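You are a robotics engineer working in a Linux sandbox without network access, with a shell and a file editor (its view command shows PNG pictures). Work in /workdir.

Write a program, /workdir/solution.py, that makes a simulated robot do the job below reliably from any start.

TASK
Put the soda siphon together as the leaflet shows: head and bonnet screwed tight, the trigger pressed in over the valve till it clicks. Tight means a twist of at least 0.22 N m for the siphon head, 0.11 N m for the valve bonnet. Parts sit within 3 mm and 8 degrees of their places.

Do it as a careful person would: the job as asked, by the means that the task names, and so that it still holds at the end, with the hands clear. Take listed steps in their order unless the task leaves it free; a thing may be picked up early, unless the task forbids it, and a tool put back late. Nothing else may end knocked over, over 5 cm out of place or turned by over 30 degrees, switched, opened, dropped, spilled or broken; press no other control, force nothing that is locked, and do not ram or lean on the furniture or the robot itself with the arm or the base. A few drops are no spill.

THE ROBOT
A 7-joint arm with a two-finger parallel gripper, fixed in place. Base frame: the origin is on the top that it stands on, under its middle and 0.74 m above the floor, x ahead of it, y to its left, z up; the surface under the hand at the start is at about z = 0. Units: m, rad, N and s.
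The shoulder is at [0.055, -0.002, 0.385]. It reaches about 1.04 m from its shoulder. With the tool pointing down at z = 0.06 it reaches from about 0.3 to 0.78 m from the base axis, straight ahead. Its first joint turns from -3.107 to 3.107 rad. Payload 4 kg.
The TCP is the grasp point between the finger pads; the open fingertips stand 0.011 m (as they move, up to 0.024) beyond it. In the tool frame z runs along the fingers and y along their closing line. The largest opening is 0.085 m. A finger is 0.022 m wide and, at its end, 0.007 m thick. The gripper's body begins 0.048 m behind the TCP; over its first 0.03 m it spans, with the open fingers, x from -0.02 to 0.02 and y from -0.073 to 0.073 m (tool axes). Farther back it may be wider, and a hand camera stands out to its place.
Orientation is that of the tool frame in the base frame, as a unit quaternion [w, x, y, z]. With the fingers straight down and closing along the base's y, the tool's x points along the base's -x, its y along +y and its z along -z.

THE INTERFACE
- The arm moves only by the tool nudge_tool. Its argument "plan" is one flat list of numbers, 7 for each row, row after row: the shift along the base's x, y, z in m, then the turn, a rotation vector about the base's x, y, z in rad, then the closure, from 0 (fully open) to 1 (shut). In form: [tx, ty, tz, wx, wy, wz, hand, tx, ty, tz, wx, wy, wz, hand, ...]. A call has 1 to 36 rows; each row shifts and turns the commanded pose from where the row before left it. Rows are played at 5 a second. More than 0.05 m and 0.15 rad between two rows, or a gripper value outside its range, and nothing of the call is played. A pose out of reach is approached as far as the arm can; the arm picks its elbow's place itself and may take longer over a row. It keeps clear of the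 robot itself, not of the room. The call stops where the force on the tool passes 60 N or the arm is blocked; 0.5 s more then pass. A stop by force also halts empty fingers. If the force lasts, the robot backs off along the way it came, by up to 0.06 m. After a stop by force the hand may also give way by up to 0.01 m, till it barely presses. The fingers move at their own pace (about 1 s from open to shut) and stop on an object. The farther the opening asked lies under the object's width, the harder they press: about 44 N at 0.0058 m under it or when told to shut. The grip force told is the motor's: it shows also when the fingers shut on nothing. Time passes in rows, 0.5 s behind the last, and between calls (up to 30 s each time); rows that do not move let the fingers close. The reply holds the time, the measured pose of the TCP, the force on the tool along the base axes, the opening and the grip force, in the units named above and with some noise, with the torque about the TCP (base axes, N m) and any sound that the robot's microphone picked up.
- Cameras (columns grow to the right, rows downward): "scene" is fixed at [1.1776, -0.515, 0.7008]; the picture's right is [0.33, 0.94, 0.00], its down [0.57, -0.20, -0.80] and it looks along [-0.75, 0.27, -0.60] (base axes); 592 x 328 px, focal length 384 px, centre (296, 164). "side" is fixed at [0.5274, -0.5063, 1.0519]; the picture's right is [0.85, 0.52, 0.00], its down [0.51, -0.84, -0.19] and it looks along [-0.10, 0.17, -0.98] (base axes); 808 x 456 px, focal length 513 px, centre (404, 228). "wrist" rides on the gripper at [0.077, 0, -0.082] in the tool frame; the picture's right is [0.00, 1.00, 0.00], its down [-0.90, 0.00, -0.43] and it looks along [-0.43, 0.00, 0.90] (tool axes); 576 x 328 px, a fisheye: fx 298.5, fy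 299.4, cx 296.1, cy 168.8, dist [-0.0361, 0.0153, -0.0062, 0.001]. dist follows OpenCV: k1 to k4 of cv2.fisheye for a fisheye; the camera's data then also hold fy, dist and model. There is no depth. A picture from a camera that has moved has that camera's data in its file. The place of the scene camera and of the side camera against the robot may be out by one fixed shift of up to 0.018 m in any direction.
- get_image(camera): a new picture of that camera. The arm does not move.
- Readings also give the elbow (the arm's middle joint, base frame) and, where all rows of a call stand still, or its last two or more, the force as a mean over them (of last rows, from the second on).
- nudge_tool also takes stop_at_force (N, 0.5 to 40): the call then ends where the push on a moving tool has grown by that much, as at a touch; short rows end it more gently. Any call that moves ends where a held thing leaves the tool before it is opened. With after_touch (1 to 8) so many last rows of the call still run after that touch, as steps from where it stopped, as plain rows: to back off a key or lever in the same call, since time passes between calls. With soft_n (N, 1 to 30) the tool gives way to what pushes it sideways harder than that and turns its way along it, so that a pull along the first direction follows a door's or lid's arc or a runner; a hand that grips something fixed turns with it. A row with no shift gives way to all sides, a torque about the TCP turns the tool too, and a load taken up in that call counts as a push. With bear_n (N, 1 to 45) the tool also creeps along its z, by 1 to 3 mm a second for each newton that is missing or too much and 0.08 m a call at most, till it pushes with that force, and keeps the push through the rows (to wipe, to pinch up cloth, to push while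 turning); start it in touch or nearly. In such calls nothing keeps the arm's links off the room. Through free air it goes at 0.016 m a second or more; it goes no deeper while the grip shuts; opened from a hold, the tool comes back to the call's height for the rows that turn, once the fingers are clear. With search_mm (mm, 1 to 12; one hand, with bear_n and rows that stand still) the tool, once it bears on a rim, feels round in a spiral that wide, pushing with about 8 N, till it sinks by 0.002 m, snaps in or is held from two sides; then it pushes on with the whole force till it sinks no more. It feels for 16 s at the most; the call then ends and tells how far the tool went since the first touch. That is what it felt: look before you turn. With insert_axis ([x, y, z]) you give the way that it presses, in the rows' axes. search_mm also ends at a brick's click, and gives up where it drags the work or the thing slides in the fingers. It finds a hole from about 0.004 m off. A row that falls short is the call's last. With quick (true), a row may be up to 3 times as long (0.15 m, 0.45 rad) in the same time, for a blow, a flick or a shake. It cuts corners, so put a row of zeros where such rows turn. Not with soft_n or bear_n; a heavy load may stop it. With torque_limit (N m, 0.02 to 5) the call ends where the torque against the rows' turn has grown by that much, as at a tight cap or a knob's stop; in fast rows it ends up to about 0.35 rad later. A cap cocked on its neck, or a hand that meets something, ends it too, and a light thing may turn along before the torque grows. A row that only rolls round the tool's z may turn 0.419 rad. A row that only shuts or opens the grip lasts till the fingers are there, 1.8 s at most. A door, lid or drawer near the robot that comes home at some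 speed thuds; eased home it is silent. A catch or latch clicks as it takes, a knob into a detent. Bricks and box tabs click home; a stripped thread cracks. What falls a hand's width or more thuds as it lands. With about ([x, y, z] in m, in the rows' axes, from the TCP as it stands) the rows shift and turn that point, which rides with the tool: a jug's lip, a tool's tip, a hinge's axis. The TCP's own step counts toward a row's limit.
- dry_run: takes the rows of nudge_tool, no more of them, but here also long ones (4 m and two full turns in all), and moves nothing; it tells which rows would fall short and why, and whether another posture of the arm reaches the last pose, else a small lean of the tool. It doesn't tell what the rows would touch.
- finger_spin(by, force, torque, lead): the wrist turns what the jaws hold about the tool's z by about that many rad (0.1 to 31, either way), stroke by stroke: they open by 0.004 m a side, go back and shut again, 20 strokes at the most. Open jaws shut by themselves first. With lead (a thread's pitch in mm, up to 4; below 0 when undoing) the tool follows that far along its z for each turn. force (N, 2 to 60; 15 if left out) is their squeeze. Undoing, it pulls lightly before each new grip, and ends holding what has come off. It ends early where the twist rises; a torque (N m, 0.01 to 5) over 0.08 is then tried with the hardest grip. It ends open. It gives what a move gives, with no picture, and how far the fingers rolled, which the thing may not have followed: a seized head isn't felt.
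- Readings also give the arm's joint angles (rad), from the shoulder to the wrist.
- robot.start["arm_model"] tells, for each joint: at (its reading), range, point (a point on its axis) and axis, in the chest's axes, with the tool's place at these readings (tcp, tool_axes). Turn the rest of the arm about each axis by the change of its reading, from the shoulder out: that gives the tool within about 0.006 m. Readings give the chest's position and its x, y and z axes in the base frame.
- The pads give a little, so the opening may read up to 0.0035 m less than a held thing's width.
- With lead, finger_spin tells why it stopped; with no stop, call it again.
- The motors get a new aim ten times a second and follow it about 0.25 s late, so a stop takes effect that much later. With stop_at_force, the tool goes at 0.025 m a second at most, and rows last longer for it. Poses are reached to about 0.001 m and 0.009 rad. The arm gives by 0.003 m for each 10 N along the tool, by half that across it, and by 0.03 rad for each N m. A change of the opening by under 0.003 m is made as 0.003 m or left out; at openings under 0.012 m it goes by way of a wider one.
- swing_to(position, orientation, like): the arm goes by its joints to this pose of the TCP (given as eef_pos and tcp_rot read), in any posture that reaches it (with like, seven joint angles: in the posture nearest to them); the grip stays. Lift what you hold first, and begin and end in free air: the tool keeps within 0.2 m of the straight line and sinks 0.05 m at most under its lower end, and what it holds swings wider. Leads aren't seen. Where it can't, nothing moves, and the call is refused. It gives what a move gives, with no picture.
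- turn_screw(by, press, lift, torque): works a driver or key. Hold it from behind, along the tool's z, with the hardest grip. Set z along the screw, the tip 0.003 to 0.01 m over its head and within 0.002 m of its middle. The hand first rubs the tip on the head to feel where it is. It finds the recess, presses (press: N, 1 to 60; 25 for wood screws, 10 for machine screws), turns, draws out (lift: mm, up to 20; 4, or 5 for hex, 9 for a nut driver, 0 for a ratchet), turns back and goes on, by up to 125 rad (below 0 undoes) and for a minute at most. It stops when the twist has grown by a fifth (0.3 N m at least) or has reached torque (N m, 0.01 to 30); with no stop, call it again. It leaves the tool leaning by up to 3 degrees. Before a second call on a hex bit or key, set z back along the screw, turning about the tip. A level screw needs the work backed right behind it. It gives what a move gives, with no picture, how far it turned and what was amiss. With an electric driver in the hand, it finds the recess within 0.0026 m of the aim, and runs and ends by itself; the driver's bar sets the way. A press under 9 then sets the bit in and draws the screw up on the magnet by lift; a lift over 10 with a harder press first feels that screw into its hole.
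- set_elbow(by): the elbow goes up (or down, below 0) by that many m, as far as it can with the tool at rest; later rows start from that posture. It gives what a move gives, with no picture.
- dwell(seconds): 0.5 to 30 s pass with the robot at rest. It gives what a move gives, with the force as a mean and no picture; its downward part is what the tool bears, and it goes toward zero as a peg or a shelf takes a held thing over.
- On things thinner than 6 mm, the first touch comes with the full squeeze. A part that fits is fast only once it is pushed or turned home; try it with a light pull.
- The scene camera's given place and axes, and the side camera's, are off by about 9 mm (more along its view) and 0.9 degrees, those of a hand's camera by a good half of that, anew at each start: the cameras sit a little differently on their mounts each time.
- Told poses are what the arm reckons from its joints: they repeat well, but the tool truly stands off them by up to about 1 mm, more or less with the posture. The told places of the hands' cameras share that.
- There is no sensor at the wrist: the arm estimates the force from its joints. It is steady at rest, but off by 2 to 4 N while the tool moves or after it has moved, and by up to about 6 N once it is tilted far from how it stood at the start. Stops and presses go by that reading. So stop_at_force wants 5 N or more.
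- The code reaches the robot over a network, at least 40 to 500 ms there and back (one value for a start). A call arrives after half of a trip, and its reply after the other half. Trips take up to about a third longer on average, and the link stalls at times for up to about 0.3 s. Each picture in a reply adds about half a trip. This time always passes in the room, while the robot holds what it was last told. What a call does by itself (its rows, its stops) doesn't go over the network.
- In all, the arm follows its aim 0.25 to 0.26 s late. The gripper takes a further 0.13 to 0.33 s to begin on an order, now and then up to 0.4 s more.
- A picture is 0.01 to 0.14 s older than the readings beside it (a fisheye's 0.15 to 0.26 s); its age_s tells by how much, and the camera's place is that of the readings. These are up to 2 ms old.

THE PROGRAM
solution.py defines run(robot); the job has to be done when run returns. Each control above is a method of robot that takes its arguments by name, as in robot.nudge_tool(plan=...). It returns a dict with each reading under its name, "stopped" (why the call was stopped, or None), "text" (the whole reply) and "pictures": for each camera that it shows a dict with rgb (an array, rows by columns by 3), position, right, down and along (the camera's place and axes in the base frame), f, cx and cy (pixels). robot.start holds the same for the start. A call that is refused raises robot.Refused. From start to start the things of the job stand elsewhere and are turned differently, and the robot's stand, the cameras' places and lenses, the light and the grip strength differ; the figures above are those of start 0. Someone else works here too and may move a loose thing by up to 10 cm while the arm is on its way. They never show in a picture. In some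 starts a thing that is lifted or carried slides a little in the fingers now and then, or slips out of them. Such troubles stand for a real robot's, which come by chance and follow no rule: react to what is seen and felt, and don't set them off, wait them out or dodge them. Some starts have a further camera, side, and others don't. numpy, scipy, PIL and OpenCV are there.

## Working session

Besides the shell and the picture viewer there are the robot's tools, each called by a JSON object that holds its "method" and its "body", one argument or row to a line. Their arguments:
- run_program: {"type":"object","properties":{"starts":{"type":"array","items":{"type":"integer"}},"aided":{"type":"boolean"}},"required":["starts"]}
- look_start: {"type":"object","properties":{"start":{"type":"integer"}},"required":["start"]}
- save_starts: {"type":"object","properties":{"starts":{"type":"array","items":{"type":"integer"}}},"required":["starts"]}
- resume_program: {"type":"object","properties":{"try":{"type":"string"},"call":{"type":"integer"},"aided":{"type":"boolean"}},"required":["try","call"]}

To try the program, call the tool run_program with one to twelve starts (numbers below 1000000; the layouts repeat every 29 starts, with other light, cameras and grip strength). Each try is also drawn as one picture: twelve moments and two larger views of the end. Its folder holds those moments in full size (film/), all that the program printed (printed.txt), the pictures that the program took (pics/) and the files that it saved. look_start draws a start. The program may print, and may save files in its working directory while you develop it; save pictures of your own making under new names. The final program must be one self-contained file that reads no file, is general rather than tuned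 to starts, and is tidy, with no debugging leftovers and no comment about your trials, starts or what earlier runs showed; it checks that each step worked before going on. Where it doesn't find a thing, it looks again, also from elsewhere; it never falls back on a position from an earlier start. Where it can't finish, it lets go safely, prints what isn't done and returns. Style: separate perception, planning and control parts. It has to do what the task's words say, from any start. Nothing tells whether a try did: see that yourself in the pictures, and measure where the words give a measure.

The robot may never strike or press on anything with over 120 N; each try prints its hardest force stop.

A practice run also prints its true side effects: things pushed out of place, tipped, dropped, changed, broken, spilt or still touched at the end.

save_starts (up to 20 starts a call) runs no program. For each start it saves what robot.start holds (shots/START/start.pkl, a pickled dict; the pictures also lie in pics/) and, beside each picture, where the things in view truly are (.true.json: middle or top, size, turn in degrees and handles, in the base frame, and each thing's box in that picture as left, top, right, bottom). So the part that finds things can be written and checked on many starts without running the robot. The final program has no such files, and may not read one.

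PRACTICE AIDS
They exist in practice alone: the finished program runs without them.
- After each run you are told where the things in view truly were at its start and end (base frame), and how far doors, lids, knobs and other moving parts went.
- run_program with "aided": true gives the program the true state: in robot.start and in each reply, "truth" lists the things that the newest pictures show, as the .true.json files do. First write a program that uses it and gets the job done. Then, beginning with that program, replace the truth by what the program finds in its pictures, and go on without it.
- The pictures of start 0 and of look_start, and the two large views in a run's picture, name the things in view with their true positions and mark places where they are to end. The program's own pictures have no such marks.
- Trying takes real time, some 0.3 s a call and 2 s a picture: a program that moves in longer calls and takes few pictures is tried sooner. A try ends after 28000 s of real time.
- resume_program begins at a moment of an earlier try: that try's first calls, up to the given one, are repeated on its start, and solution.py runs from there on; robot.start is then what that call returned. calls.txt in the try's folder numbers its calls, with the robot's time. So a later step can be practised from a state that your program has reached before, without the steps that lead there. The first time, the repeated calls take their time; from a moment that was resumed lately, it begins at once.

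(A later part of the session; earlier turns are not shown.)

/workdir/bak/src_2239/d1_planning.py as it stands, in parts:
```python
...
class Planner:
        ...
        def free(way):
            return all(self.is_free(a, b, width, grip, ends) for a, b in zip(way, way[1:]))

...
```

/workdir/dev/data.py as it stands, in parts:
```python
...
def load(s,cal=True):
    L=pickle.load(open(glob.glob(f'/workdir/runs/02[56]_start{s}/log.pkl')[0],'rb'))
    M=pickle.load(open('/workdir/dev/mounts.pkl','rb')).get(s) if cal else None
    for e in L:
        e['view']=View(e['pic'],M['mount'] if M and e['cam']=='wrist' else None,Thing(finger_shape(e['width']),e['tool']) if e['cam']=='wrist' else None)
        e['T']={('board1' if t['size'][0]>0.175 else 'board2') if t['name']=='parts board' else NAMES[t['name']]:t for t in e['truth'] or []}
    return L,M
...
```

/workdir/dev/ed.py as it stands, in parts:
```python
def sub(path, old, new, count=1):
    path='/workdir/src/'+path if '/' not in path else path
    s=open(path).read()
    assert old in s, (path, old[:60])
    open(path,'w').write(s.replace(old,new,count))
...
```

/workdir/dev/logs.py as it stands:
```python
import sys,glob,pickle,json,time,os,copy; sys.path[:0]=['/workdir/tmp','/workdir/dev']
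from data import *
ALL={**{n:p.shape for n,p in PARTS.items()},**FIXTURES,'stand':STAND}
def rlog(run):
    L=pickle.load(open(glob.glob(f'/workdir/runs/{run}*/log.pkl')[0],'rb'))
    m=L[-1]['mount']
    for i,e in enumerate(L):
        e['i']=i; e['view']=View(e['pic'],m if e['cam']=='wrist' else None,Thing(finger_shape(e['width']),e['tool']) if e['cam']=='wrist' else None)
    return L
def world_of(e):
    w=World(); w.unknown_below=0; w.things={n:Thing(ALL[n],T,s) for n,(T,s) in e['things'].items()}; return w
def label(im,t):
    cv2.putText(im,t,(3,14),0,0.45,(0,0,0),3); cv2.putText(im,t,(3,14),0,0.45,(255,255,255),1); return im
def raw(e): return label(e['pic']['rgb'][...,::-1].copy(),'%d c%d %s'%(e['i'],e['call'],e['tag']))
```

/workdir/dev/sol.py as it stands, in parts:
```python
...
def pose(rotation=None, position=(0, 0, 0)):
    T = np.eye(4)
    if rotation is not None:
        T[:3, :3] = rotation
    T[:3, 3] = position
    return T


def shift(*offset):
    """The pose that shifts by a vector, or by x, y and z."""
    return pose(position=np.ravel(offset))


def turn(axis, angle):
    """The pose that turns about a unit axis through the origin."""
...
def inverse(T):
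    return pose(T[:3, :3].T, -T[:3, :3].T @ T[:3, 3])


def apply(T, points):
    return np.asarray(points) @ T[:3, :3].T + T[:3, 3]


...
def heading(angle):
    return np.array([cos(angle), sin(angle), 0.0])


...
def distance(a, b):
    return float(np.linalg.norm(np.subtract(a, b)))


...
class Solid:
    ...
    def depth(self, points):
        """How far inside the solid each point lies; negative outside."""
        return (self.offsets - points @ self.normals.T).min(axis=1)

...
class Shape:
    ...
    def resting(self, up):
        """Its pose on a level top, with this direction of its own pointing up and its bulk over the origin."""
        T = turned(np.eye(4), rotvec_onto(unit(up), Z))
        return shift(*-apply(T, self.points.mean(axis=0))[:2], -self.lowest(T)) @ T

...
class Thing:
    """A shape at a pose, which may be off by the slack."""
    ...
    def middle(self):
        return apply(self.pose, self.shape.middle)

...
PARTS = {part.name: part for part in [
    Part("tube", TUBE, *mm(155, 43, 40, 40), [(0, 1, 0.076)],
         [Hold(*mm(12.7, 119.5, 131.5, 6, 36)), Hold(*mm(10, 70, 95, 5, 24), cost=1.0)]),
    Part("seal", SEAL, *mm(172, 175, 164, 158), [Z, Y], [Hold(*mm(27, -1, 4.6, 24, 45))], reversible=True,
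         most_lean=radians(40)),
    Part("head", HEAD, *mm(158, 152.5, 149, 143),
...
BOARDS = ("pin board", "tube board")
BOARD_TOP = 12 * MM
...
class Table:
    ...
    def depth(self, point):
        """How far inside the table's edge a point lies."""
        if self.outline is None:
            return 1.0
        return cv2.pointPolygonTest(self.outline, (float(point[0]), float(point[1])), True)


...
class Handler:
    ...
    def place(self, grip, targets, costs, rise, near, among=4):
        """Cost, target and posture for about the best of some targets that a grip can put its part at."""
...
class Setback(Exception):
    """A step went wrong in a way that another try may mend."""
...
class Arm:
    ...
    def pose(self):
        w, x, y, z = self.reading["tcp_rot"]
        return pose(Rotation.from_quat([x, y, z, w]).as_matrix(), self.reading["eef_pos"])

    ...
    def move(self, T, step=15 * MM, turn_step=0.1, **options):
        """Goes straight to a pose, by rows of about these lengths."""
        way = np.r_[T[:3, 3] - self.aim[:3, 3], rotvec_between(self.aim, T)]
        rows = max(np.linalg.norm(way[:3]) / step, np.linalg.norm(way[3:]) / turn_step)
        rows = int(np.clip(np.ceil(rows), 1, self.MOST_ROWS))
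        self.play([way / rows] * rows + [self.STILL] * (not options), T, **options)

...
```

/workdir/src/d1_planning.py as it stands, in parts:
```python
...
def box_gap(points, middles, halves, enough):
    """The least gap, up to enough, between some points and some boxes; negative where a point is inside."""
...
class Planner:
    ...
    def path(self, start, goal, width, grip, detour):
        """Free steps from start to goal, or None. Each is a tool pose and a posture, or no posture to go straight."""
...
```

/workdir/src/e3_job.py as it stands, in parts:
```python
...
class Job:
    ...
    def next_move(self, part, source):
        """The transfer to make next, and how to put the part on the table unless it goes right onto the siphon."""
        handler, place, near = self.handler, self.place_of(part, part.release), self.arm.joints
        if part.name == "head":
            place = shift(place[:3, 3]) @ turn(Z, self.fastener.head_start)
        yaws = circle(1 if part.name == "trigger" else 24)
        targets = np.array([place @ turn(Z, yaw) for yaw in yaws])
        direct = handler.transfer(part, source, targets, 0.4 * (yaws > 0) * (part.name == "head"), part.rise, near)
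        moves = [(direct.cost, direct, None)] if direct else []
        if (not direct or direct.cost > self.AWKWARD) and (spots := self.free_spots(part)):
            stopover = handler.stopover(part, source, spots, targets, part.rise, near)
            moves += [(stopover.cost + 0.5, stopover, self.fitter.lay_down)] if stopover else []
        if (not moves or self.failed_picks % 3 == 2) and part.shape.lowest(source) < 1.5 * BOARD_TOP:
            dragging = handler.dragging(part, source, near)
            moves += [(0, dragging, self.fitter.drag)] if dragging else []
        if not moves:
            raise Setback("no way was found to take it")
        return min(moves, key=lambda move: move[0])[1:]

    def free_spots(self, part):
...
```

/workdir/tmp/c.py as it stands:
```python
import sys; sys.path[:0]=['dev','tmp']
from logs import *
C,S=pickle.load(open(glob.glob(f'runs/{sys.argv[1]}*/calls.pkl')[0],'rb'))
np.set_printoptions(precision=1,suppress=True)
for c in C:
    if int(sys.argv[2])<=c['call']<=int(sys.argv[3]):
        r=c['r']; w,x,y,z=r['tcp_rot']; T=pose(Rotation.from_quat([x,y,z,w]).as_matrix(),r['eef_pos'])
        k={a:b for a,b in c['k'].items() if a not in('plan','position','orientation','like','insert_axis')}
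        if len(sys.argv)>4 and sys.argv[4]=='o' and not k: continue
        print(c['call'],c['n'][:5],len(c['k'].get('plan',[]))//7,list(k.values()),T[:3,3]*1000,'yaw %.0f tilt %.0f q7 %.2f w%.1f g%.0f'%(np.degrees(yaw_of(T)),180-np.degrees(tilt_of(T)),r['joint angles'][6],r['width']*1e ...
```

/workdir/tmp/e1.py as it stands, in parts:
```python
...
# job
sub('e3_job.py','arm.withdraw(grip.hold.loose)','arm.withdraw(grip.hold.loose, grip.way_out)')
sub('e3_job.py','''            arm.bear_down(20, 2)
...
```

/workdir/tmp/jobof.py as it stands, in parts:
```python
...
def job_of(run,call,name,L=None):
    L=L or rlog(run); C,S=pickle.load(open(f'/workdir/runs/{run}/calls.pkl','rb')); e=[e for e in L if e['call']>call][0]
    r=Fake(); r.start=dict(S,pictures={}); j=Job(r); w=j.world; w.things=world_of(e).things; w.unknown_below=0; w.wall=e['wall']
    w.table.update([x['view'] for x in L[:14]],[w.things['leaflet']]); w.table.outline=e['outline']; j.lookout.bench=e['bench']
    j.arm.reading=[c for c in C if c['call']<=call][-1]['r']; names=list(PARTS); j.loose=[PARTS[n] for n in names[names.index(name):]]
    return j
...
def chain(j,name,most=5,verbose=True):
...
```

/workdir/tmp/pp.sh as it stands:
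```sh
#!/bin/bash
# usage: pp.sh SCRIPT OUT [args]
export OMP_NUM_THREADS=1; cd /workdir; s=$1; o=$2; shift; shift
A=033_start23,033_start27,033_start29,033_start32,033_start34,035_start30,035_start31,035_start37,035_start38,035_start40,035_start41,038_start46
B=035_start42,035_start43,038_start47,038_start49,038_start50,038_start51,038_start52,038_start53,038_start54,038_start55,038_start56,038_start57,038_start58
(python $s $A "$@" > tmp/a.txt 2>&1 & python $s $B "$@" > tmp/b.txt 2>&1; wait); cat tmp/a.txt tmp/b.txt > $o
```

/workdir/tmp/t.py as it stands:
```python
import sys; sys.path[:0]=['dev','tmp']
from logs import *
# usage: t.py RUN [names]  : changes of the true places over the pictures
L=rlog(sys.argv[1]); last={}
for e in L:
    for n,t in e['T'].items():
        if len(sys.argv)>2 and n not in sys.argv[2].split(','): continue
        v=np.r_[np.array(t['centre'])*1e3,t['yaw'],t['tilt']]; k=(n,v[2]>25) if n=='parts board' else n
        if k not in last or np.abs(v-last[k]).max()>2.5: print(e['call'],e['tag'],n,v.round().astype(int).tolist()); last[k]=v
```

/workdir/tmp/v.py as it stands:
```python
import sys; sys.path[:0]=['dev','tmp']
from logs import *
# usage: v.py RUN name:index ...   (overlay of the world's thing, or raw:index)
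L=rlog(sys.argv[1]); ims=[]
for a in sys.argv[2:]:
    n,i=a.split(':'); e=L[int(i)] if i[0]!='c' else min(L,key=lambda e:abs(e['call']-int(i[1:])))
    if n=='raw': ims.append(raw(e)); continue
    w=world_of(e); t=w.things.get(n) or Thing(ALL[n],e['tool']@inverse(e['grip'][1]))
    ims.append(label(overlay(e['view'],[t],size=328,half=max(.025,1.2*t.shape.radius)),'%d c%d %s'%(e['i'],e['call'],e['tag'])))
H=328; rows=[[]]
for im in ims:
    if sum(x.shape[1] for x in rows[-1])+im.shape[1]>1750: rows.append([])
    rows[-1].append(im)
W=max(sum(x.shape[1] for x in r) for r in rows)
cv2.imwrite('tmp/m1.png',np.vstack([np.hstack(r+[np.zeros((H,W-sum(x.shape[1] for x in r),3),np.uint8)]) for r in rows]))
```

View /workdir/tmp/m1.png

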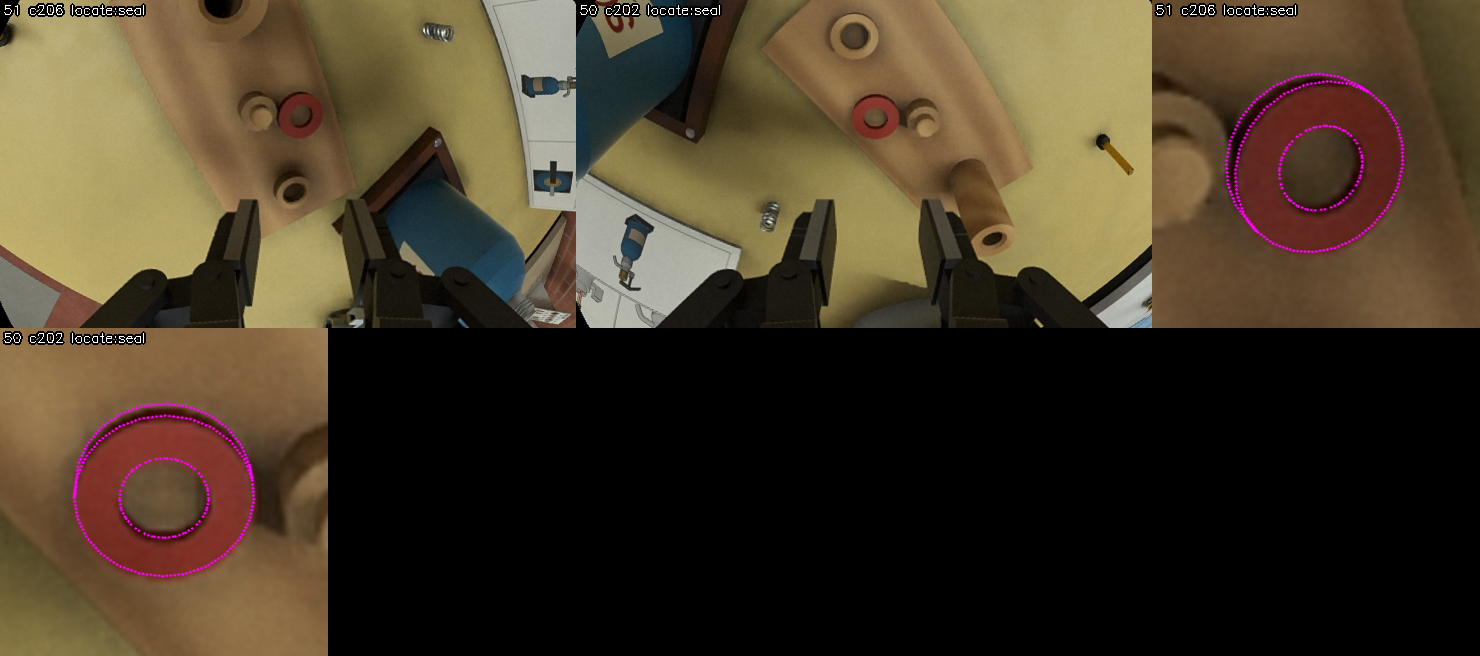

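```bash
cd /workdir && sed -n 1,150p src/d1_planning.py
```

```text
# ----------------------------------------------------------------------------------------------
# Planning
# ----------------------------------------------------------------------------------------------

class Kinematics:
    """The arm's joints: forward from the robot's own model, inverse from a plain 7-joint arm."""

    SHOULDER = np.array([0.06, 0.0, 0.385])
    UPPER_ARM, FOREARM, HAND = 0.4208, 0.3143, 0.3095
    SWIVELS = (0.0, 0.35, -0.35, 0.7, -0.7)
    SPARE = np.array([0.15, 0.15, 0.15, 0.07, 0.15, 0.12, 0.15])

    def __init__(self, start):
        model = start["arm_model"]
        chest = pose(np.transpose(start["chest axes"]), start["chest position"])
        self.zero, self.limits = np.array(model["at"]), np.array(model["range"])
        self.points = apply(chest, model["point"])
        self.axes = unit(np.array(model["axis"]) @ chest[:3, :3].T)
        self.tool = chest @ pose(np.transpose(model["tool_axes"]), model["tcp"])

    def forward(self, q):
        """The tool's pose, and a point on each joint's axis and that axis."""
        T, points, axes = np.eye(4), np.empty((7, 3)), np.empty((7, 3))
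        for i, (point, axis) in enumerate(zip(self.points, self.axes)):
            points[i], axes[i] = apply(T, point), T[:3, :3] @ axis
            joint = turn(axis, q[i] - self.zero[i])
            joint[:3, 3] = point - joint[:3, :3] @ point
            T = T @ joint
        return T @ self.tool, points, axes

    def solve(self, T, q):
        """The joints near q that bring the tool to a pose, or as near to it as they can."""
        low, high = self.limits[:, 0] + self.SPARE / 2, self.limits[:, 1] - self.SPARE / 2
        low[3] = 0.3
        for _ in range(25):
            now, points, axes = self.forward(q)
            error = np.r_[T[:3, 3] - now[:3, 3], 0.3 * rotvec_between(now, T)]
            if np.abs(error).max() < 0.5 * MM:
                break
            J = np.vstack([np.cross(axes, now[:3, 3] - points).T, 0.3 * axes.T])
            step = J.T @ np.linalg.solve(J @ J.T + 4e-4 * np.eye(6), error)
            q = np.clip(q + step * min(1, 0.3 / np.abs(step).max()), low, high)
        return q

    def wrist(self, T):
        """Where each of these tool poses needs the wrist, seen from the shoulder."""
        return T[..., :3, 3] - self.HAND * T[..., :3, 2] - self.SHOULDER

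    def in_reach(self, T):
        wrist = self.wrist(T)
        span = np.linalg.norm(wrist, axis=-1)
        return (span > 0.266) & (span < 0.722) & (np.hypot(wrist[..., 0], wrist[..., 1]) > 0.13)

    def postures(self, T):
        """Elbow-up joint angles for a tool pose, by the elbow's swivel and the wrist's flip."""
        if not self.in_reach(T):
            return {}
        wrist = self.wrist(T)
        span = np.linalg.norm(wrist)
        line = wrist / span
        up = unit(Z - line[2] * line)
        along = (self.UPPER_ARM ** 2 - self.FOREARM ** 2 + span ** 2) / (2 * span)
        found = {}
        for swivel in self.SWIVELS:
            elbow = along * line + sqrt(self.UPPER_ARM ** 2 - along ** 2) * apply(turn(line, swivel), up)
            q1, q2 = atan2(elbow[1], elbow[0]), acos(elbow[2] / self.UPPER_ARM)
            upper = turn(Z, q1) @ turn(Y, q2)
            forearm = (wrist - elbow) @ upper[:3, :3]
            q3, q4 = -atan2(forearm[1], forearm[0]), acos(np.clip(forearm[2] / self.FOREARM, -1, 1))
            W = (upper @ turn(Z, -q3) @ turn(Y, q4)).T @ T @ turn(Z, pi)
            q5, q6, q7 = -atan2(W[1, 2], W[0, 2]), acos(np.clip(W[2, 2], -1, 1)), -atan2(W[2, 1], -W[2, 0])
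            for flip, hand in enumerate([(q5, q6, q7), (wrap(q5 + pi), -q6, wrap(q7 + pi))]):
                q = np.array([q1, q2, q3, q4, *hand])
                if abs(q3) < 1.6 and np.all(np.minimum(q - self.limits[:, 0], self.limits[:, 1] - q) > self.SPARE):
                    found[swivel, flip] = q
        return found

    @staticmethod
    def strain(q):
        """How awkward a posture is: elbow swung out, forearm rolled, arm straight or folded, wrist straight."""
        return 0.5 * abs(q[2]) + 0.25 * abs(q[4]) + 2 * max(0, 0.6 - q[3], q[3] - 2.3) + 3 * max(0, 0.35 - abs(q[5]))


def box_gap(points, middles, halves, enough):
    """The least gap, up to enough, between some points and some boxes; negative where a point is inside."""
    x, y, z = points.T
    for (mx, my, mz), (hx, hy, hz) in zip(middles, halves):
        dx, dy, dz = np.abs(x - mx) - hx, np.abs(y - my) - hy, np.abs(z - mz) - hz
        widest = np.maximum(np.maximum(dx, dy), dz)
        least = widest.min()
        if 0 < least < enough:
            near = widest < enough
            least = sqrt((np.maximum([dx[near], dy[near], dz[near]], 0) ** 2).sum(axis=0).min())
        enough = min(enough, least)
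    return enough


def lowest_point(tools, narrow, wide=None, margin=6 * MM):
    """The height of the hand's lowest point, for each of some tool poses, with a margin under all but the fingers."""
    middles, halves = hand_boxes(narrow, wide or narrow)
    heights = tools[..., 2, 3, None] + tools[..., 2, :3] @ middles.T - np.abs(tools[..., 2, :3]) @ halves.T
    heights[..., -len(HAND_BODY):] -= margin
    return heights.min(axis=-1)


class World:
    """What is known to stand where."""

    def __init__(self):
        self.things = {"stand": Thing(STAND, np.eye(4), 8 * MM)}
        self.doubtful = []      # names and things that the arm keeps clear of while a part is sought
        self.table, self.wall = Table(), None
        self.unknown_below = 0.3

    def forget(self, name):
        """Takes out a part that is no longer seen, though it may still be there."""
        if name in self.things:
            self.doubtful.append((name, self.things.pop(name)))

    def box_clearance(self, T, middles, halves, skip=(), enough=0.06):
        """The least gap between some boxes, given in the frame T, and the things and the wall."""
        back, least = inverse(T), enough
        extent = np.linalg.norm(np.abs(middles) + halves, axis=1).max() + enough
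        for name, thing in [*self.things.items(), *self.doubtful]:
            if name in skip or np.linalg.norm(thing.middle - T[:3, 3]) > thing.shape.radius + extent:
                continue
            local = back @ thing.pose
            rough = np.linalg.norm(np.maximum(np.abs(apply(local, thing.shape.middle) - middles) - halves, 0), axis=1)
            near = rough - thing.shape.radius - thing.slack < least
            if near.any():
                points = apply(local, thing.shape.points)
                least = box_gap(points, middles[near], halves[near], least + thing.slack) - thing.slack
        if self.wall is not None:
            normal, offset = self.wall
            least = min(least, offset - (apply(T, middles) @ normal + halves @ np.abs(normal @ T[:3, :3])).max())
        return least

    def hand_clearance(self, T, narrow, wide=None, skip=()):
        """The least gap round the hand at a tool pose."""
        return min(lowest_point(T, narrow, wide) - self.unknown_below,
                   self.box_clearance(T, *hand_boxes(narrow, wide or narrow), skip))

    def part_clearance(self, part, T):
        """The least gap round a part at a pose."""
        shape = part.shape
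        return min(shape.lowest(T), self.box_clearance(T, shape.middle[None], shape.half[None], (part.name,)))

    def arm_clearance(self, joints):
```

```bash
cd /workdir && sed -n '/def sample/,/^if __name__/p' tmp/p2.py; cat > tmp/d125.py <<'E'
from jobof import *
for call in (96,125):
  for s in (2e-3,.7e-3):
    j=job_of('049_start125',call+2,'seal'); j.world.things['tube board'].slack=s; print(call,s,j.world.things['seal'].middle); chain(j,'seal')
E
OMP_NUM_THREADS=1 python tmp/d125.py; sed -n '/state_of bonnet home/,$p' runs/049_start120/trace.txt | cut -c1-190; python tmp/t.py 049_start120 trigger
```

```text
def sample(w,p,B,rng,mode):
    for _ in range(200):
        up=p.rests[rng.integers(len(p.rests))] if mode=='any' else [u for u in p.rests if abs(u[2])<.5][rng.integers(1 if p.is_round else 2)]
        if p.name=='seal': up=Z
        T=shift(apply(B,[rng.uniform(-.35,.35),rng.uniform(-.22,.15),0]))@turn(Z,rng.uniform(0,7))@p.shape.resting(up)
        if touch(w,p,T)[0]>-0.003 or hypot(*T[:2,3])<.2: continue
        if mode=='any': return T,'-'
        d=heading(rng.uniform(0,7))
        for k in range(100):
            g,n,nor=touch(w,p,T)
            if g>-0.0004: break
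            T=shift(d*min(.01,max(-g*.8,.0003)))@T
        if g<-0.0004 or n in PARTS or abs(nor[2])>.7: continue
        if mode=='flush':
            nor=unit(nor*[1,1,0]); ax=unit(T[:3,2]*[1,1,0]); want=np.cross(Z,nor); want*=np.sign(want@ax)
            if p.name!='seal': T=shift(nor*.06)@turned(T,rotvec_onto(ax,want),apply(T,p.shape.middle))
            if touch(w,p,T)[0]>0: continue
            for k in range(40):
                g,n2,_=touch(w,p,T)
                if g>-0.0004: break
                T=shift(-nor*max(-g*.8,.0003))@T
            if g<-0.0004 or n2!=n: continue
        return T,n
    return None,None
if __name__=='__main__':
96 0.002 [ 0.28 -0.26  0.01]
drag h9 a10 b4400 u0 t10/10 g0.9 c2.6 -> [ 241. -258.] up [0. 0. 1.] yaw 32 7s
NONE
96 0.0007 [ 0.28 -0.26  0.01]
h0 a0 b0 u2 t0/0 g0.8 c2.4 -> [ 400. -240.] up [0. 0. 1.] yaw 3 1s
125 0.002 [ 0.24 -0.26  0.01]
NONE
125 0.0007 [ 0.24 -0.26  0.01]
h0 a0 b0 u2 t0/0 g0.8 c2.5 -> [ 400. -240.] up [0. 0. 1.] yaw 48 1s
[306 783s] state_of bonnet home
[313 800s] note trigger q1.42 n2 err[-1.6  0.8 -0.1] tilt 90/90 yaw 141/140
[313 800s] locate trigger at [ 767.4 -431.2    6.9]
[313 800s] transfer trigger NONE
[313 800s] stopover up [-0.  1.  0.] cpu 6
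[319 823s] confirm q1.52 err[-0.3 -0.4 -0.1] tilt 90/90 yaw 141/140
[323 830s] pick w9.2 f30
[326 840s]     lay_down swing  [ 444.5 -391.3  116.7] F [0.0, -1.3, -1.4] tz -0.11 w0.0 ['stopped: the held thing left the tool']
[326 840s] SETBACK in lay_down it slipped out of the fingers
[331 852s] note trigger q1.37 n2 err[ 0.5  1.1 -0.1] tilt 90/90 yaw 30/31
[338 864s] note trigger q1.44 n2 err[ 0.6  0.  -0.1] tilt 90/90 yaw 31/31
[338 864s] locate trigger at [ 412.6 -379.     6.9]
[338 864s] transfer trigger a100 back4 up0 tilt10 g0.2 c2.0
[343 871s] confirm q1.54 err[ 0.3  0.8 -0.1] tilt 90/90 yaw 32/31
[347 877s] pick w7.8 f31
[349 886s]     insert swing  [ 469.7 -343.4  219.6] F [0.3, -1.1, -1.2] tz 0.09 w0.0 ['heard: thud', 'stopped: the held thing left the tool']
[349 886s] SETBACK in insert it slipped out of the fingers
[354 903s] note trigger q1.18 n2 err[ 7.2  2.9 -9.1] tilt 30/71 yaw -154/-148
[362 914s] note trigger q0.65 n2 err[ -5.4   5.6 -11.7] tilt 33/71 yaw 43/-148
[368 927s] note trigger q0.94 n3 err[ 2.5 -6.9 -9.1] tilt 30/71 yaw 18/-148
[368 927s] locate trigger at [ 478.5 -304.9   23.9] cpu 6
[368 927s] transfer trigger a100 back-4 up0 tilt40 g0.3 c2.5
[374 939s] SETBACK in confirm it no longer lies where it was seen
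[384 958s] note trigger q0.89 n2 err[15.5  0.  -6.1] tilt 9/71 yaw -172/-148
[389 975s] note trigger q0.88 n3 err[13.9  1.3 -2.1] tilt 8/71 yaw -171/-148
[389 975s] locate trigger at [ 489.9 -296.7   30.9]
[389 975s] transfer trigger a135 back6 up5 tilt67 g0.3 c2.9
[394 983s] SETBACK in confirm it no longer lies where it was seen
[403 1004s] note trigger q0.47 n2 -
[403 1004s] note trigger q0.55 n1 -
[409 1022s] note trigger q1.21 n2 err[-3.  -1.  -4.4] tilt 36/71 yaw 33/-148
[416 1049s] note trigger q0.88 n2 err[-2.8 -0.1 -3.4] tilt 41/71 yaw 34/-148
[421 1068s] note trigger q0.90 n3 err[-3.1  0.1 -3.6] tilt 40/71 yaw 35/-148
[421 1068s] locate trigger at [ 472.9 -297.9   29.4] cpu 8
[421 1068s] transfer trigger a72 back-4 up0 tilt22 g0.3 c1.5
[421 1068s] dragging lean32 w18 g0.3 c0.9 by [-120.1  -49.7]
[426 1077s] confirm q0.78 err[-2.9  0.5 -3.6] tilt 40/71 yaw 34/-148
[429 1083s]     pick nudge stop_a=6 [ 450.1 -330.4   26.2] F [0.8, -0.9, 0.2] tz 0.09 w26.6 ['stopped in row 6: force']
[433 1088s] SETBACK in pick the fingers closed to 14.1 mm on it
[442 1109s] note trigger q0.85 n2 err[73.8 67.4 -3.7] tilt 180/66 yaw -68/-164
[442 1109s] note trigger q0.85 n1 err[73.8 67.4 -3.7] tilt 180/66 yaw -68/-164
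[448 1125s] note trigger q1.09 n2 err[643.6 413.9  -3.7] tilt 180/66 yaw 34/-164
[453 1133s] note trigger q-1.00 n2 -
[453 1133s] note trigger q-1.00 n1 -
[459 1151s] note trigger q1.38 n2 err[-3.  -1.2 -7. ] tilt 34/66 yaw 16/-164
[467 1172s] note trigger q0.93 n2 err[-3.7 -1.7 -7.9] tilt 34/66 yaw 14/-164
[472 1189s] note trigger q0.93 n3 err[-3.5 -1.2 -6.3] tilt 35/66 yaw 15/-164
[472 1189s] locate trigger at [ 478.5 -307.2   24.7] cpu 8
[472 1189s] transfer trigger a90 back0 up0 tilt35 g0.5 c1.8
[477 1200s] confirm q1.36 err[-3.8 -1.9 -6.3] tilt 35/66 yaw 15/-164
[481 1208s] pick w14.1 f31
[485 1218s] SETBACK in insert the arm met something on its way
[487 1222s]     lay_down swing  [ 366.3 -374.   134.7] F [0.5, -1.5, -1.6] tz -0.22 w0.0 ['heard: thud', 'stopped: the held thing left the tool']
[487 1222s] SETBACK in lay_down it slipped out of the fingers
[491 1231s] note trigger q1.47 n2 err[ 0.4 -0.6 -0.1] tilt 90/90 yaw 165/164
[499 1249s] note trigger q1.62 n2 err[ 0.3 -0.3 -0.1] tilt 90/90 yaw 165/164
[499 1249s] locate trigger at [ 166.3 -412.3    6.9]
[499 1249s] transfer trigger a100 back4 up0 tilt10 g0.2 c3.1
[505 1259s] confirm q1.55 err[-36.1  -2.4  -0.1] tilt 90/90 yaw 164/165
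[510 1267s] SETBACK in pick the fingers closed to 0.0 mm on it
[519 1285s] note trigger q1.28 n2 err[ 0.4 -0.3 -0.1] tilt 90/90 yaw 166/166
[519 1285s] note trigger q1.53 n1 err[ 1.3 -0.7 -0.1] tilt 90/90 yaw 166/166
[527 1297s] note trigger q1.52 n2 err[ 0.4  0.2 -0.1] tilt 90/90 yaw 166/166
[527 1297s] locate trigger at [ 226.4 -407.8    6.9]
[527 1297s] transfer trigger a100 back4 up0 tilt10 g0.2 c2.9
[532 1308s] confirm q1.56 err[ 0.5 -0.1 -0.1] tilt 90/90 yaw 167/166
[536 1314s] pick w7.8 f31
[541 1323s] held trigger moved [-0.4 -0.2  6.1] rot [ -0.8 -11.2  -0.2] e0.78 err[ 0.3 -0.   0.6] tilt 5/5 yaw 145/144
[541 1323s] drift bonnet [-0.5 -0.9 -0.3]
[543 1325s] held trigger moved [-0.   0.1 -0.1] rot [0.1 0.  0.3] e0.79 err[ 0.3  0.  -0.1] tilt 0/0 yaw 155/154
[543 1325s] drift bonnet [ 0.1 -0.1  0. ]
[547 1331s] insert z180.2
[553 1344s] refit_head err[-0.  -0.6 -1.1] tilt 0/0 yaw 156/154
[553 1344s] on_siphon trigger q1.33 off [ 0.8 -0.8  1. ] err[ 1.5 -0.3 -0.7] tilt 0/0 yaw 155/154
[553 1344s] state_of trigger home
[557 1353s]     press_trigger nudge stop_a=6 [ 529.4 -254.6  259.1] F [0.3, -1.1, 0.2] tz 0.01 w0.0 ['stopped in row 10: force']
[558 1356s]     press_trigger nudge bear_n=12 [ 530.2 -255.2  258.7] F [-1.1, -0.5, 11.2] tz 0.12 w0.0 []
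[559 1360s]     press_trigger nudge bear_n=25 [ 531.5 -255.4  257.9] F [-3.7, 1.3, 24.3] tz 0.1 w0.0 ['heard: snap']
[564 1368s] refit_head err[-0.4 -0.4 -1.1] tilt 0/0 yaw 154/154
[564 1368s] on_siphon trigger q1.39 off [-0.6 -0.5  2. ] err[1.  0.5 2.3] tilt 0/0 yaw 155/154
[564 1368s] state_of trigger set on
[567 1375s]     press_trigger nudge stop_a=6 [ 529.1 -254.2  258. ] F [-0.5, -1.1, 0.9] tz 0.19 w0.0 ['stopped in row 10: force']
[572 1385s] refit_head err[-0.2 -0.3 -1.1] tilt 0/0 yaw 154/154
[572 1385s] on_siphon trigger q1.39 off [-0.3 -0.  -0.2] err[0.5 0.4 0.1] tilt 0/0 yaw 155/154
[572 1385s] state_of trigger home
3 survey trigger [769, -432, 7, 140, 90]
328 locate:trigger trigger [412, -379, 7, 31, 90]
351 locate:trigger trigger [476, -298, 33, -148, 71]
437 locate:trigger trigger [482, -306, 31, -164, 66]
489 locate:trigger trigger [166, -412, 7, 164, 90]
505 confirm:trigger trigger [202, -410, 7, 165, 90]
514 locate:trigger trigger [226, -408, 7, 166, 90]
541 insert trigger [535, -251, 226, 144, 5]
543 insert trigger [531, -256, 228, 154, 0]
551 inspect:trigger trigger [531, -256, 208, 154, 0]
```

```bash
cd /workdir && python tmp/c.py 049_start120 478 488 | cut -c1-200; sed -n '483,486p' runs/049_start120/calls.txt | cut -c1-400; python - <<'E'
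import pickle,numpy as np
C,S=pickle.load(open('/workdir/runs/049_start120/calls.pkl','rb'))
for c in C:
    if 482<=c['call']<=485: print(c['call'],{k:np.round(v,3).tolist() for k,v in c['k'].items()},c['r']['eef_pos'],c['r']['tcp_rot'],c['r']['joint angles'],c['r']['stopped'])
E
python tmp/v.py 049_start120 raw:c362 raw:c368 raw:c384 trigger:c426 trigger:c477 raw:c477 raw:c421
```

```text
478 nudge 2 [] [ 438.7 -314.6   95.6] yaw -165 tilt 35 q7 -0.39 w26.6 g0 [1.3, 0.4, 0.5] 0.32 
479 nudge 10 [6] [ 461.9 -310.5   63.3] yaw -165 tilt 35 q7 -0.31 w26.6 g0 [1.7, -1.8, 1.3] 0.53 
480 nudge 1 [] [ 461.8 -310.6   63.4] yaw -165 tilt 35 q7 -0.31 w14.1 g31 [1.8, -1.8, 1.4] 0.5 
481 nudge 12 [] [ 462.1 -310.9  173.8] yaw -165 tilt 35 q7 -0.77 w14.1 g31 [-0.2, 0.4, 0.4] 0.17 
482 swing 0 [] [ 462.6 -310.5  320.1] yaw -165 tilt 35 q7 -1.28 w14.1 g31 [0.6, -0.7, -0.6] 0.24 
483 swing 0 [] [ 524.3 -251.3  319.9] yaw -26 tilt 0 q7 0.05 w14.1 g30 [-0.1, -1.0, -1.6] -0.04 
484 swing 0 [] [ 525.7 -252.5  275. ] yaw -26 tilt 0 q7 0.05 w14.1 g31 [0.6, 0.1, 9.7] 0.17 
485 swing 0 [] [ 524.7 -250.7  320. ] yaw -26 tilt 0 q7 0.05 w14.1 g30 [0.1, -1.8, -2.0] -0.1 
486 swing 0 [] [ 524.6 -251.7  370.5] yaw -26 tilt 0 q7 0.05 w14.1 g31 [0.7, -1.4, -2.4] -0.06 
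487 swing 0 [] [ 366.3 -374.   134.7] yaw -44 tilt 28 q7 0.09 w0.0 g24 [0.5, -1.5, -1.6] -0.22 the held thing left the tool; 
488 swing 0 [] [ 416.4 -399.5  285. ] yaw -30 tilt 8 q7 0.28 w0.0 g24 [0.5, -0.6, -0.9] -0.1 
483 1216.0 s swing_to
484 1217.2 s swing_to
485 1218.3 s swing_to
486 1220.0 s swing_to
482 {'position': [0.462, -0.311, 0.32], 'orientation': [0.3, -0.118, 0.947, 0.019], 'like': [-0.835, 0.41, 0.209, 1.846, -0.901, 0.877, -1.281]} [0.4626, -0.3105, 0.3201] [0.3, -0.119, 0.946, 0.02] [-0.824, 0.412, 0.223, 1.843, -0.906, 0.883, -1.278] None
483 {'position': [0.524, -0.252, 0.32], 'orientation': [-0.0, 0.975, -0.221, -0.0], 'like': [-0.5, 0.585, 0.0, 1.331, -0.001, 1.226, 0.055]} [0.5243, -0.2513, 0.3199] [0.0, 0.975, -0.223, 0.001] [-0.497, 0.583, 0.003, 1.333, -0.002, 1.223, 0.051] None
484 {'position': [0.524, -0.252, 0.27], 'orientation': [-0.0, 0.975, -0.221, -0.0], 'like': [-0.5, 0.634, -0.0, 1.416, -0.0, 1.092, 0.055]} [0.5257, -0.2525, 0.275] [0.001, 0.975, -0.222, 0.003] [-0.497, 0.628, 0.003, 1.407, -0.003, 1.103, 0.052] None
485 {'position': [0.524, -0.251, 0.32], 'orientation': [0.0, 0.975, -0.223, 0.001], 'like': [-0.497, 0.583, 0.003, 1.333, -0.002, 1.223, 0.051]} [0.5247, -0.2507, 0.32] [0.0, 0.975, -0.223, 0.001] [-0.494, 0.583, 0.007, 1.333, -0.003, 1.223, 0.051] None
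```

View /workdir/tmp/m1.png

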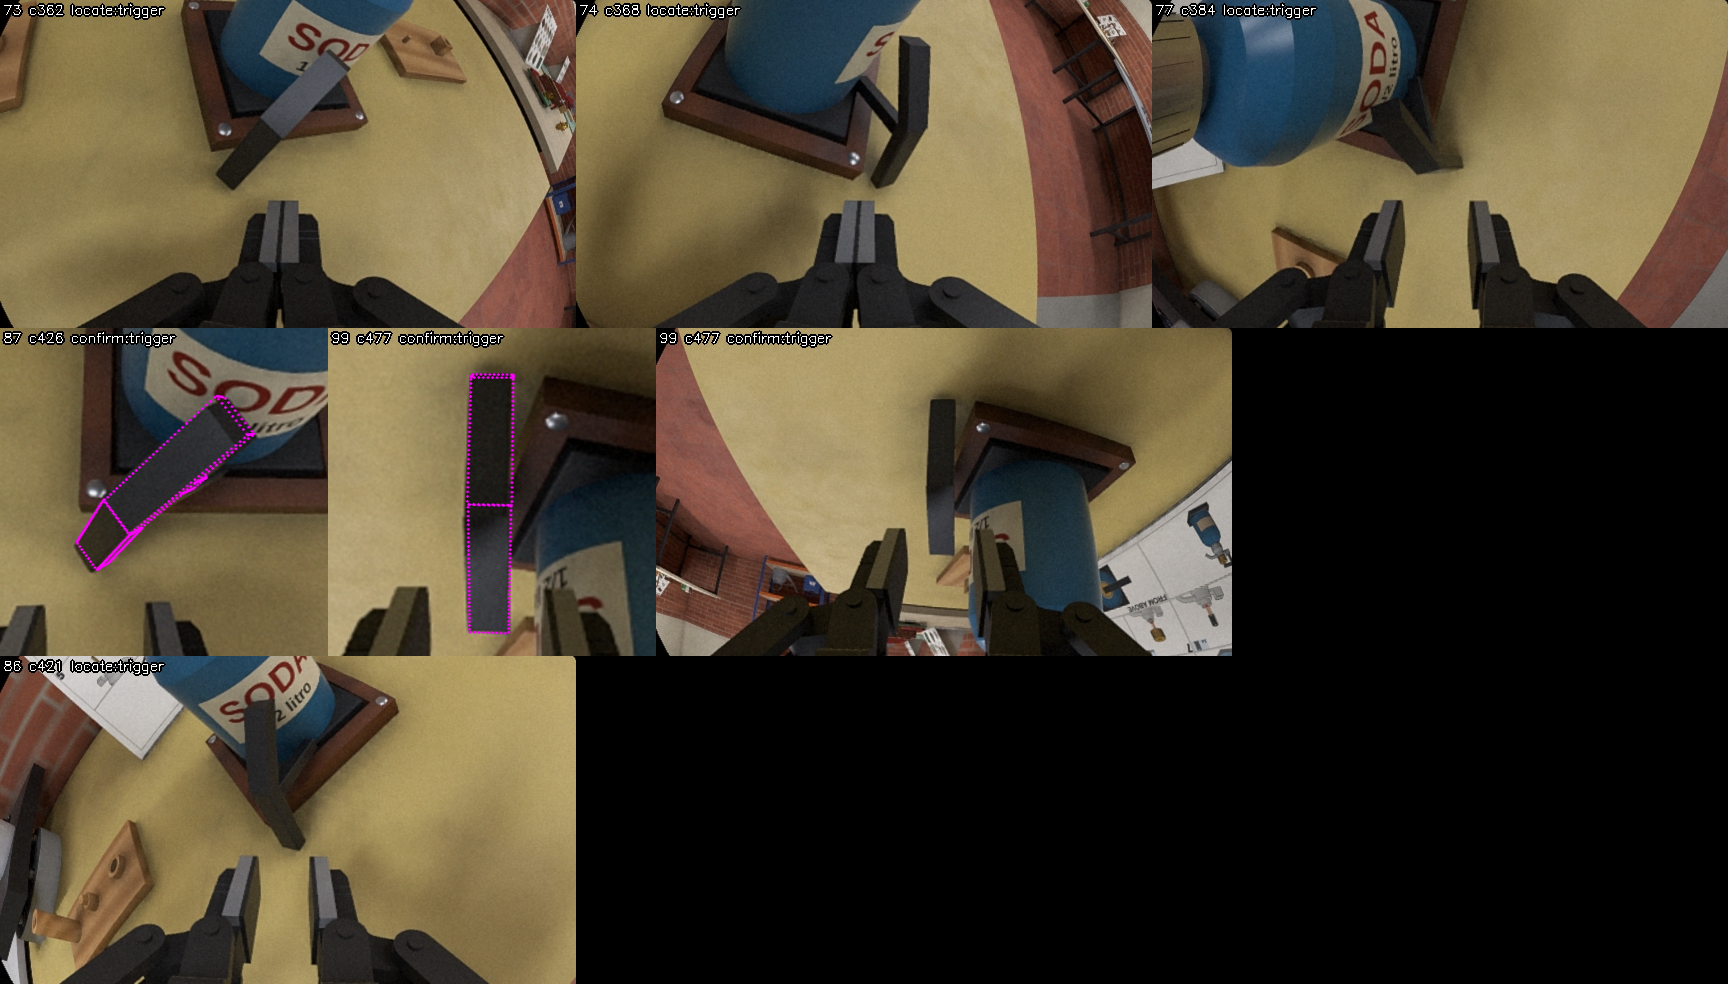

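```bash
cd /workdir && diff -r src bak/src_049 && PYTHONPATH=dev python - <<'E'
from ed import *
sub('d1_planning.py','''        self.unknown_below = 0.3

''','''        self.unknown_below = 0.3
        self.caution = 1        # the share of each thing's slack that is kept clear

''')
sub('d1_planning.py','''            local = back @ thing.pose
            rough = np.linalg.norm(np.maximum(np.abs(apply(local, thing.shape.middle) - middles) - halves, 0), axis=1)
            near = rough - thing.shape.radius - thing.slack < least
            if near.any():
                points = apply(local, thing.shape.points)
                least = box_gap(points, middles[near], halves[near], least + thing.slack) - thing.slack
''','''            local, slack = back @ thing.pose, self.caution * thing.slack
            if name in BOARDS:
                # A board's height is known far better than its place.
                local = local @ shift(0, 0, -0.75 * slack)
            rough = np.linalg.norm(np.maximum(np.abs(apply(local, thing.shape.middle) - middles) - halves, 0), axis=1)
            near = rough - thing.shape.radius - slack < least
            if near.any():
                least = box_gap(apply(local, thing.shape.points), middles[near], halves[near], least + slack) - slack
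''')
sub('e3_job.py','''        """The transfer to make next, and how to put the part on the table unless it goes right onto the siphon."""
        handler,''','''        """The transfer to make next, and how to put the part on the table unless it goes right onto the siphon."""
        for caution in (1, 0.25):
            self.world.caution = caution
            if moves := self.possible_moves(part, source):
                return min(moves, key=lambda move: move[0])[1:]
        raise Setback("no way was found to take it")

    def possible_moves(self, part, source):
        """Costs, transfers and ways to put down: right onto the siphon, by way of the table, or dragging it free."""
        handler,''')
sub('e3_job.py','''        if not moves:
            raise Setback("no way was found to take it")
        return min(moves, key=lambda move: move[0])[1:]
''','''        return moves
''')
E
./build.sh dev/trace.py; sed -n '/def touch/,/def sample/p' tmp/p2.py
cat > tmp/p5.py <<'E'
# chains of moves for parts that lie on a board, free or against a peg
import sys; sys.path[:0]=['dev','tmp']
from jobof import *
def pen(b,p,T):
    P=apply(inverse(b.pose)@T,p.shape.points); return max(s.depth(P).max() for s in b.shape.solids[1:])
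for run in sys.argv[1].split(',')[::int(sys.argv[3])]:
    L=rlog(run)
    for k,n in enumerate(PARTS):
        E=[e for e in L if e['tag']=='confirm:'+n]
        if not E or (sys.argv[2]!='all' and n not in sys.argv[2].split(',')): continue
        for mode in ('free','peg'):
            j=job_of(run,E[0]['call']-1,n,L); w=j.world; p=PARTS[n]; rng=np.random.default_rng([int(run[-2:]),k,len(mode)])
            bn=BOARDS[rng.integers(2)]; b=w.things[bn]
            for _ in range(300):
                up=Z if n=='seal' else p.rests[rng.integers(len(p.rests))]
                T=b.pose@shift(rng.uniform(-.08,.08),rng.uniform(-.04,.04),BOARD_TOP)@turn(Z,rng.uniform(0,7))@p.shape.resting(up)
                if pen(b,p,T)>-.001 or min([distance(t.middle,T[:3,3])-t.shape.radius for m,t in w.things.items() if m in PARTS and m!=n]+[1])<p.shape.radius: continue
                d=heading(rng.uniform(0,7))
                for i in range(40*(mode=='peg')):
                    g=pen(b,p,T)
                    if g>-.0005: break
                    T=shift(d*min(.005,max(-g*.8,.0003)))@T
                if (mode=='free' or g>-.0005) and (np.abs(apply(inverse(b.pose),apply(T,p.shape.middle)))<b.shape.half)[:2].all(): break
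            else: continue
            w.things[n]=Thing(p.shape,T,.003); up=T[2,:3].round(1); r=hypot(*w.things[n].middle[:2]); out=chain(j,n,5,False)
            print(run,n,mode,bn[:3],'steps',len(out) if out[-1]!='NONE' else 'NONE','r%.2f'%r,up,' | '.join(o.split(' ->')[0]+' '+o.split()[-1] for o in out),flush=True)
E
time tmp/pp.sh tmp/p5.py tmp/cov_board.txt all 2; awk '{print $2,$6}' tmp/cov_board.txt | sort | uniq -c | tr '\n' ';'; grep -E "NONE|steps [345]" tmp/cov_board.txt | cut -c1-220
```

```text
def touch(w,p,T):
    pts=apply(T,p.shape.points); best=(-1,None,None)
    for n,t in w.things.items():
        if n==p.name or distance(t.middle,T[:3,3])>t.shape.radius+0.15: continue
        loc=apply(inverse(t.pose),pts)
        for s in t.shape.solids:
            d=s.depth(loc); i=d.argmax()
            if d[i]>best[0]: best=(d[i],n,t.pose[:3,:3]@s.normals[(s.offsets-loc[i]@s.normals.T).argmin()])
    return best
def sample(w,p,B,rng,mode):
     12 bonnet 1;      8 bonnet 2;     22 head 1;      1 head 2;      1 head 3;     22 seal 1;      2 seal 2;     14 spring 1;      6 spring 2;     15 stem 1;      5 stem 2;      6 trigger 1;      6 trigger 2;      8 trigger 3;     23 tube 1;      1 tube 2;033_start23 trigger free pin steps 3 r0.60 [ 0.5  0.  -0.9] lay_down h1 a180 b0 u2 t31/31 g0.5 c9.3 10s | lay_down h3 a0 b0 u11 t59/60 g1.0 c5.9 8s | h3 a66 b-4 u0 t6/24 g0.3 c1.2 0s
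033_start23 trigger peg tub steps 3 r0.38 [ 0.5  0.  -0.9] lay_down h1 a180 b0 u2 t31/31 g0.5 c8.2 9s | lay_down h3 a0 b0 u11 t59/60 g1.0 c5.9 8s | h3 a66 b-4 u0 t6/24 g0.3 c1.2 0s
035_start31 trigger free tub steps 3 r0.28 [ 0. -1.  0.] lay_down h1 a90 b2 u0 t0/0 g0.6 c10.2 8s | lay_down h2 a80 b2 u0 t10/85 g1.1 c6.5 6s | h3 a72 b-4 u0 t12/18 g0.3 c1.2 0s
035_start38 trigger free tub steps 3 r0.39 [ 0.5  0.  -0.9] lay_down h1 a180 b0 u2 t31/31 g0.5 c9.4 9s | lay_down h2 a15 b0 u5 t60/61 g1.1 c6.6 7s | h3 a90 b-4 u0 t30/0 g0.3 c1.1 0s
035_start38 trigger peg pin steps 3 r0.62 [ 0.5  0.  -0.9] lay_down h1 a180 b0 u2 t31/31 g0.5 c9.0 9s | lay_down h2 a15 b0 u5 t60/61 g1.1 c6.6 7s | h3 a90 b-4 u0 t30/0 g0.3 c1.1 0s
038_start50 head peg pin steps 3 r0.84 [ 0.1  1.  -0.2] drag h9 a20 b5900 u0 t20/20 g0.0 c1.1 12s | lay_down h0 a100 b0 u0 t22/22 g0.0 c3.0 9s | h0 a90 b-8 u0 t13/90 g-0.3 c1.9 1s
038_start50 trigger free tub steps 3 r0.41 [ 0.  0. -1.] lay_down h1 a165 b0 u2 t15/34 g0.5 c8.9 5s | lay_down h3 a0 b0 u11 t59/60 g1.0 c6.1 5s | h3 a90 b-4 u0 t30/0 g0.3 c1.1 0s
038_start52 trigger free pin steps 3 r0.60 [ 0.  0. -1.] lay_down h1 a180 b0 u2 t0/31 g0.5 c7.7 7s | lay_down h3 a0 b0 u11 t59/60 g1.0 c5.8 6s | h3 a80 b-4 u0 t20/10 g0.3 c1.1 0s
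038_start52 trigger peg tub steps 3 r0.38 [ 0. -1.  0.] lay_down h1 a90 b2 u0 t0/0 g0.6 c9.4 9s | lay_down h2 a80 b2 u0 t10/85 g1.1 c6.4 9s | h3 a72 b-4 u0 t12/18 g0.3 c1.6 0s
real	4m40.697s
user	7m56.278s
sys	0m10.117s
```

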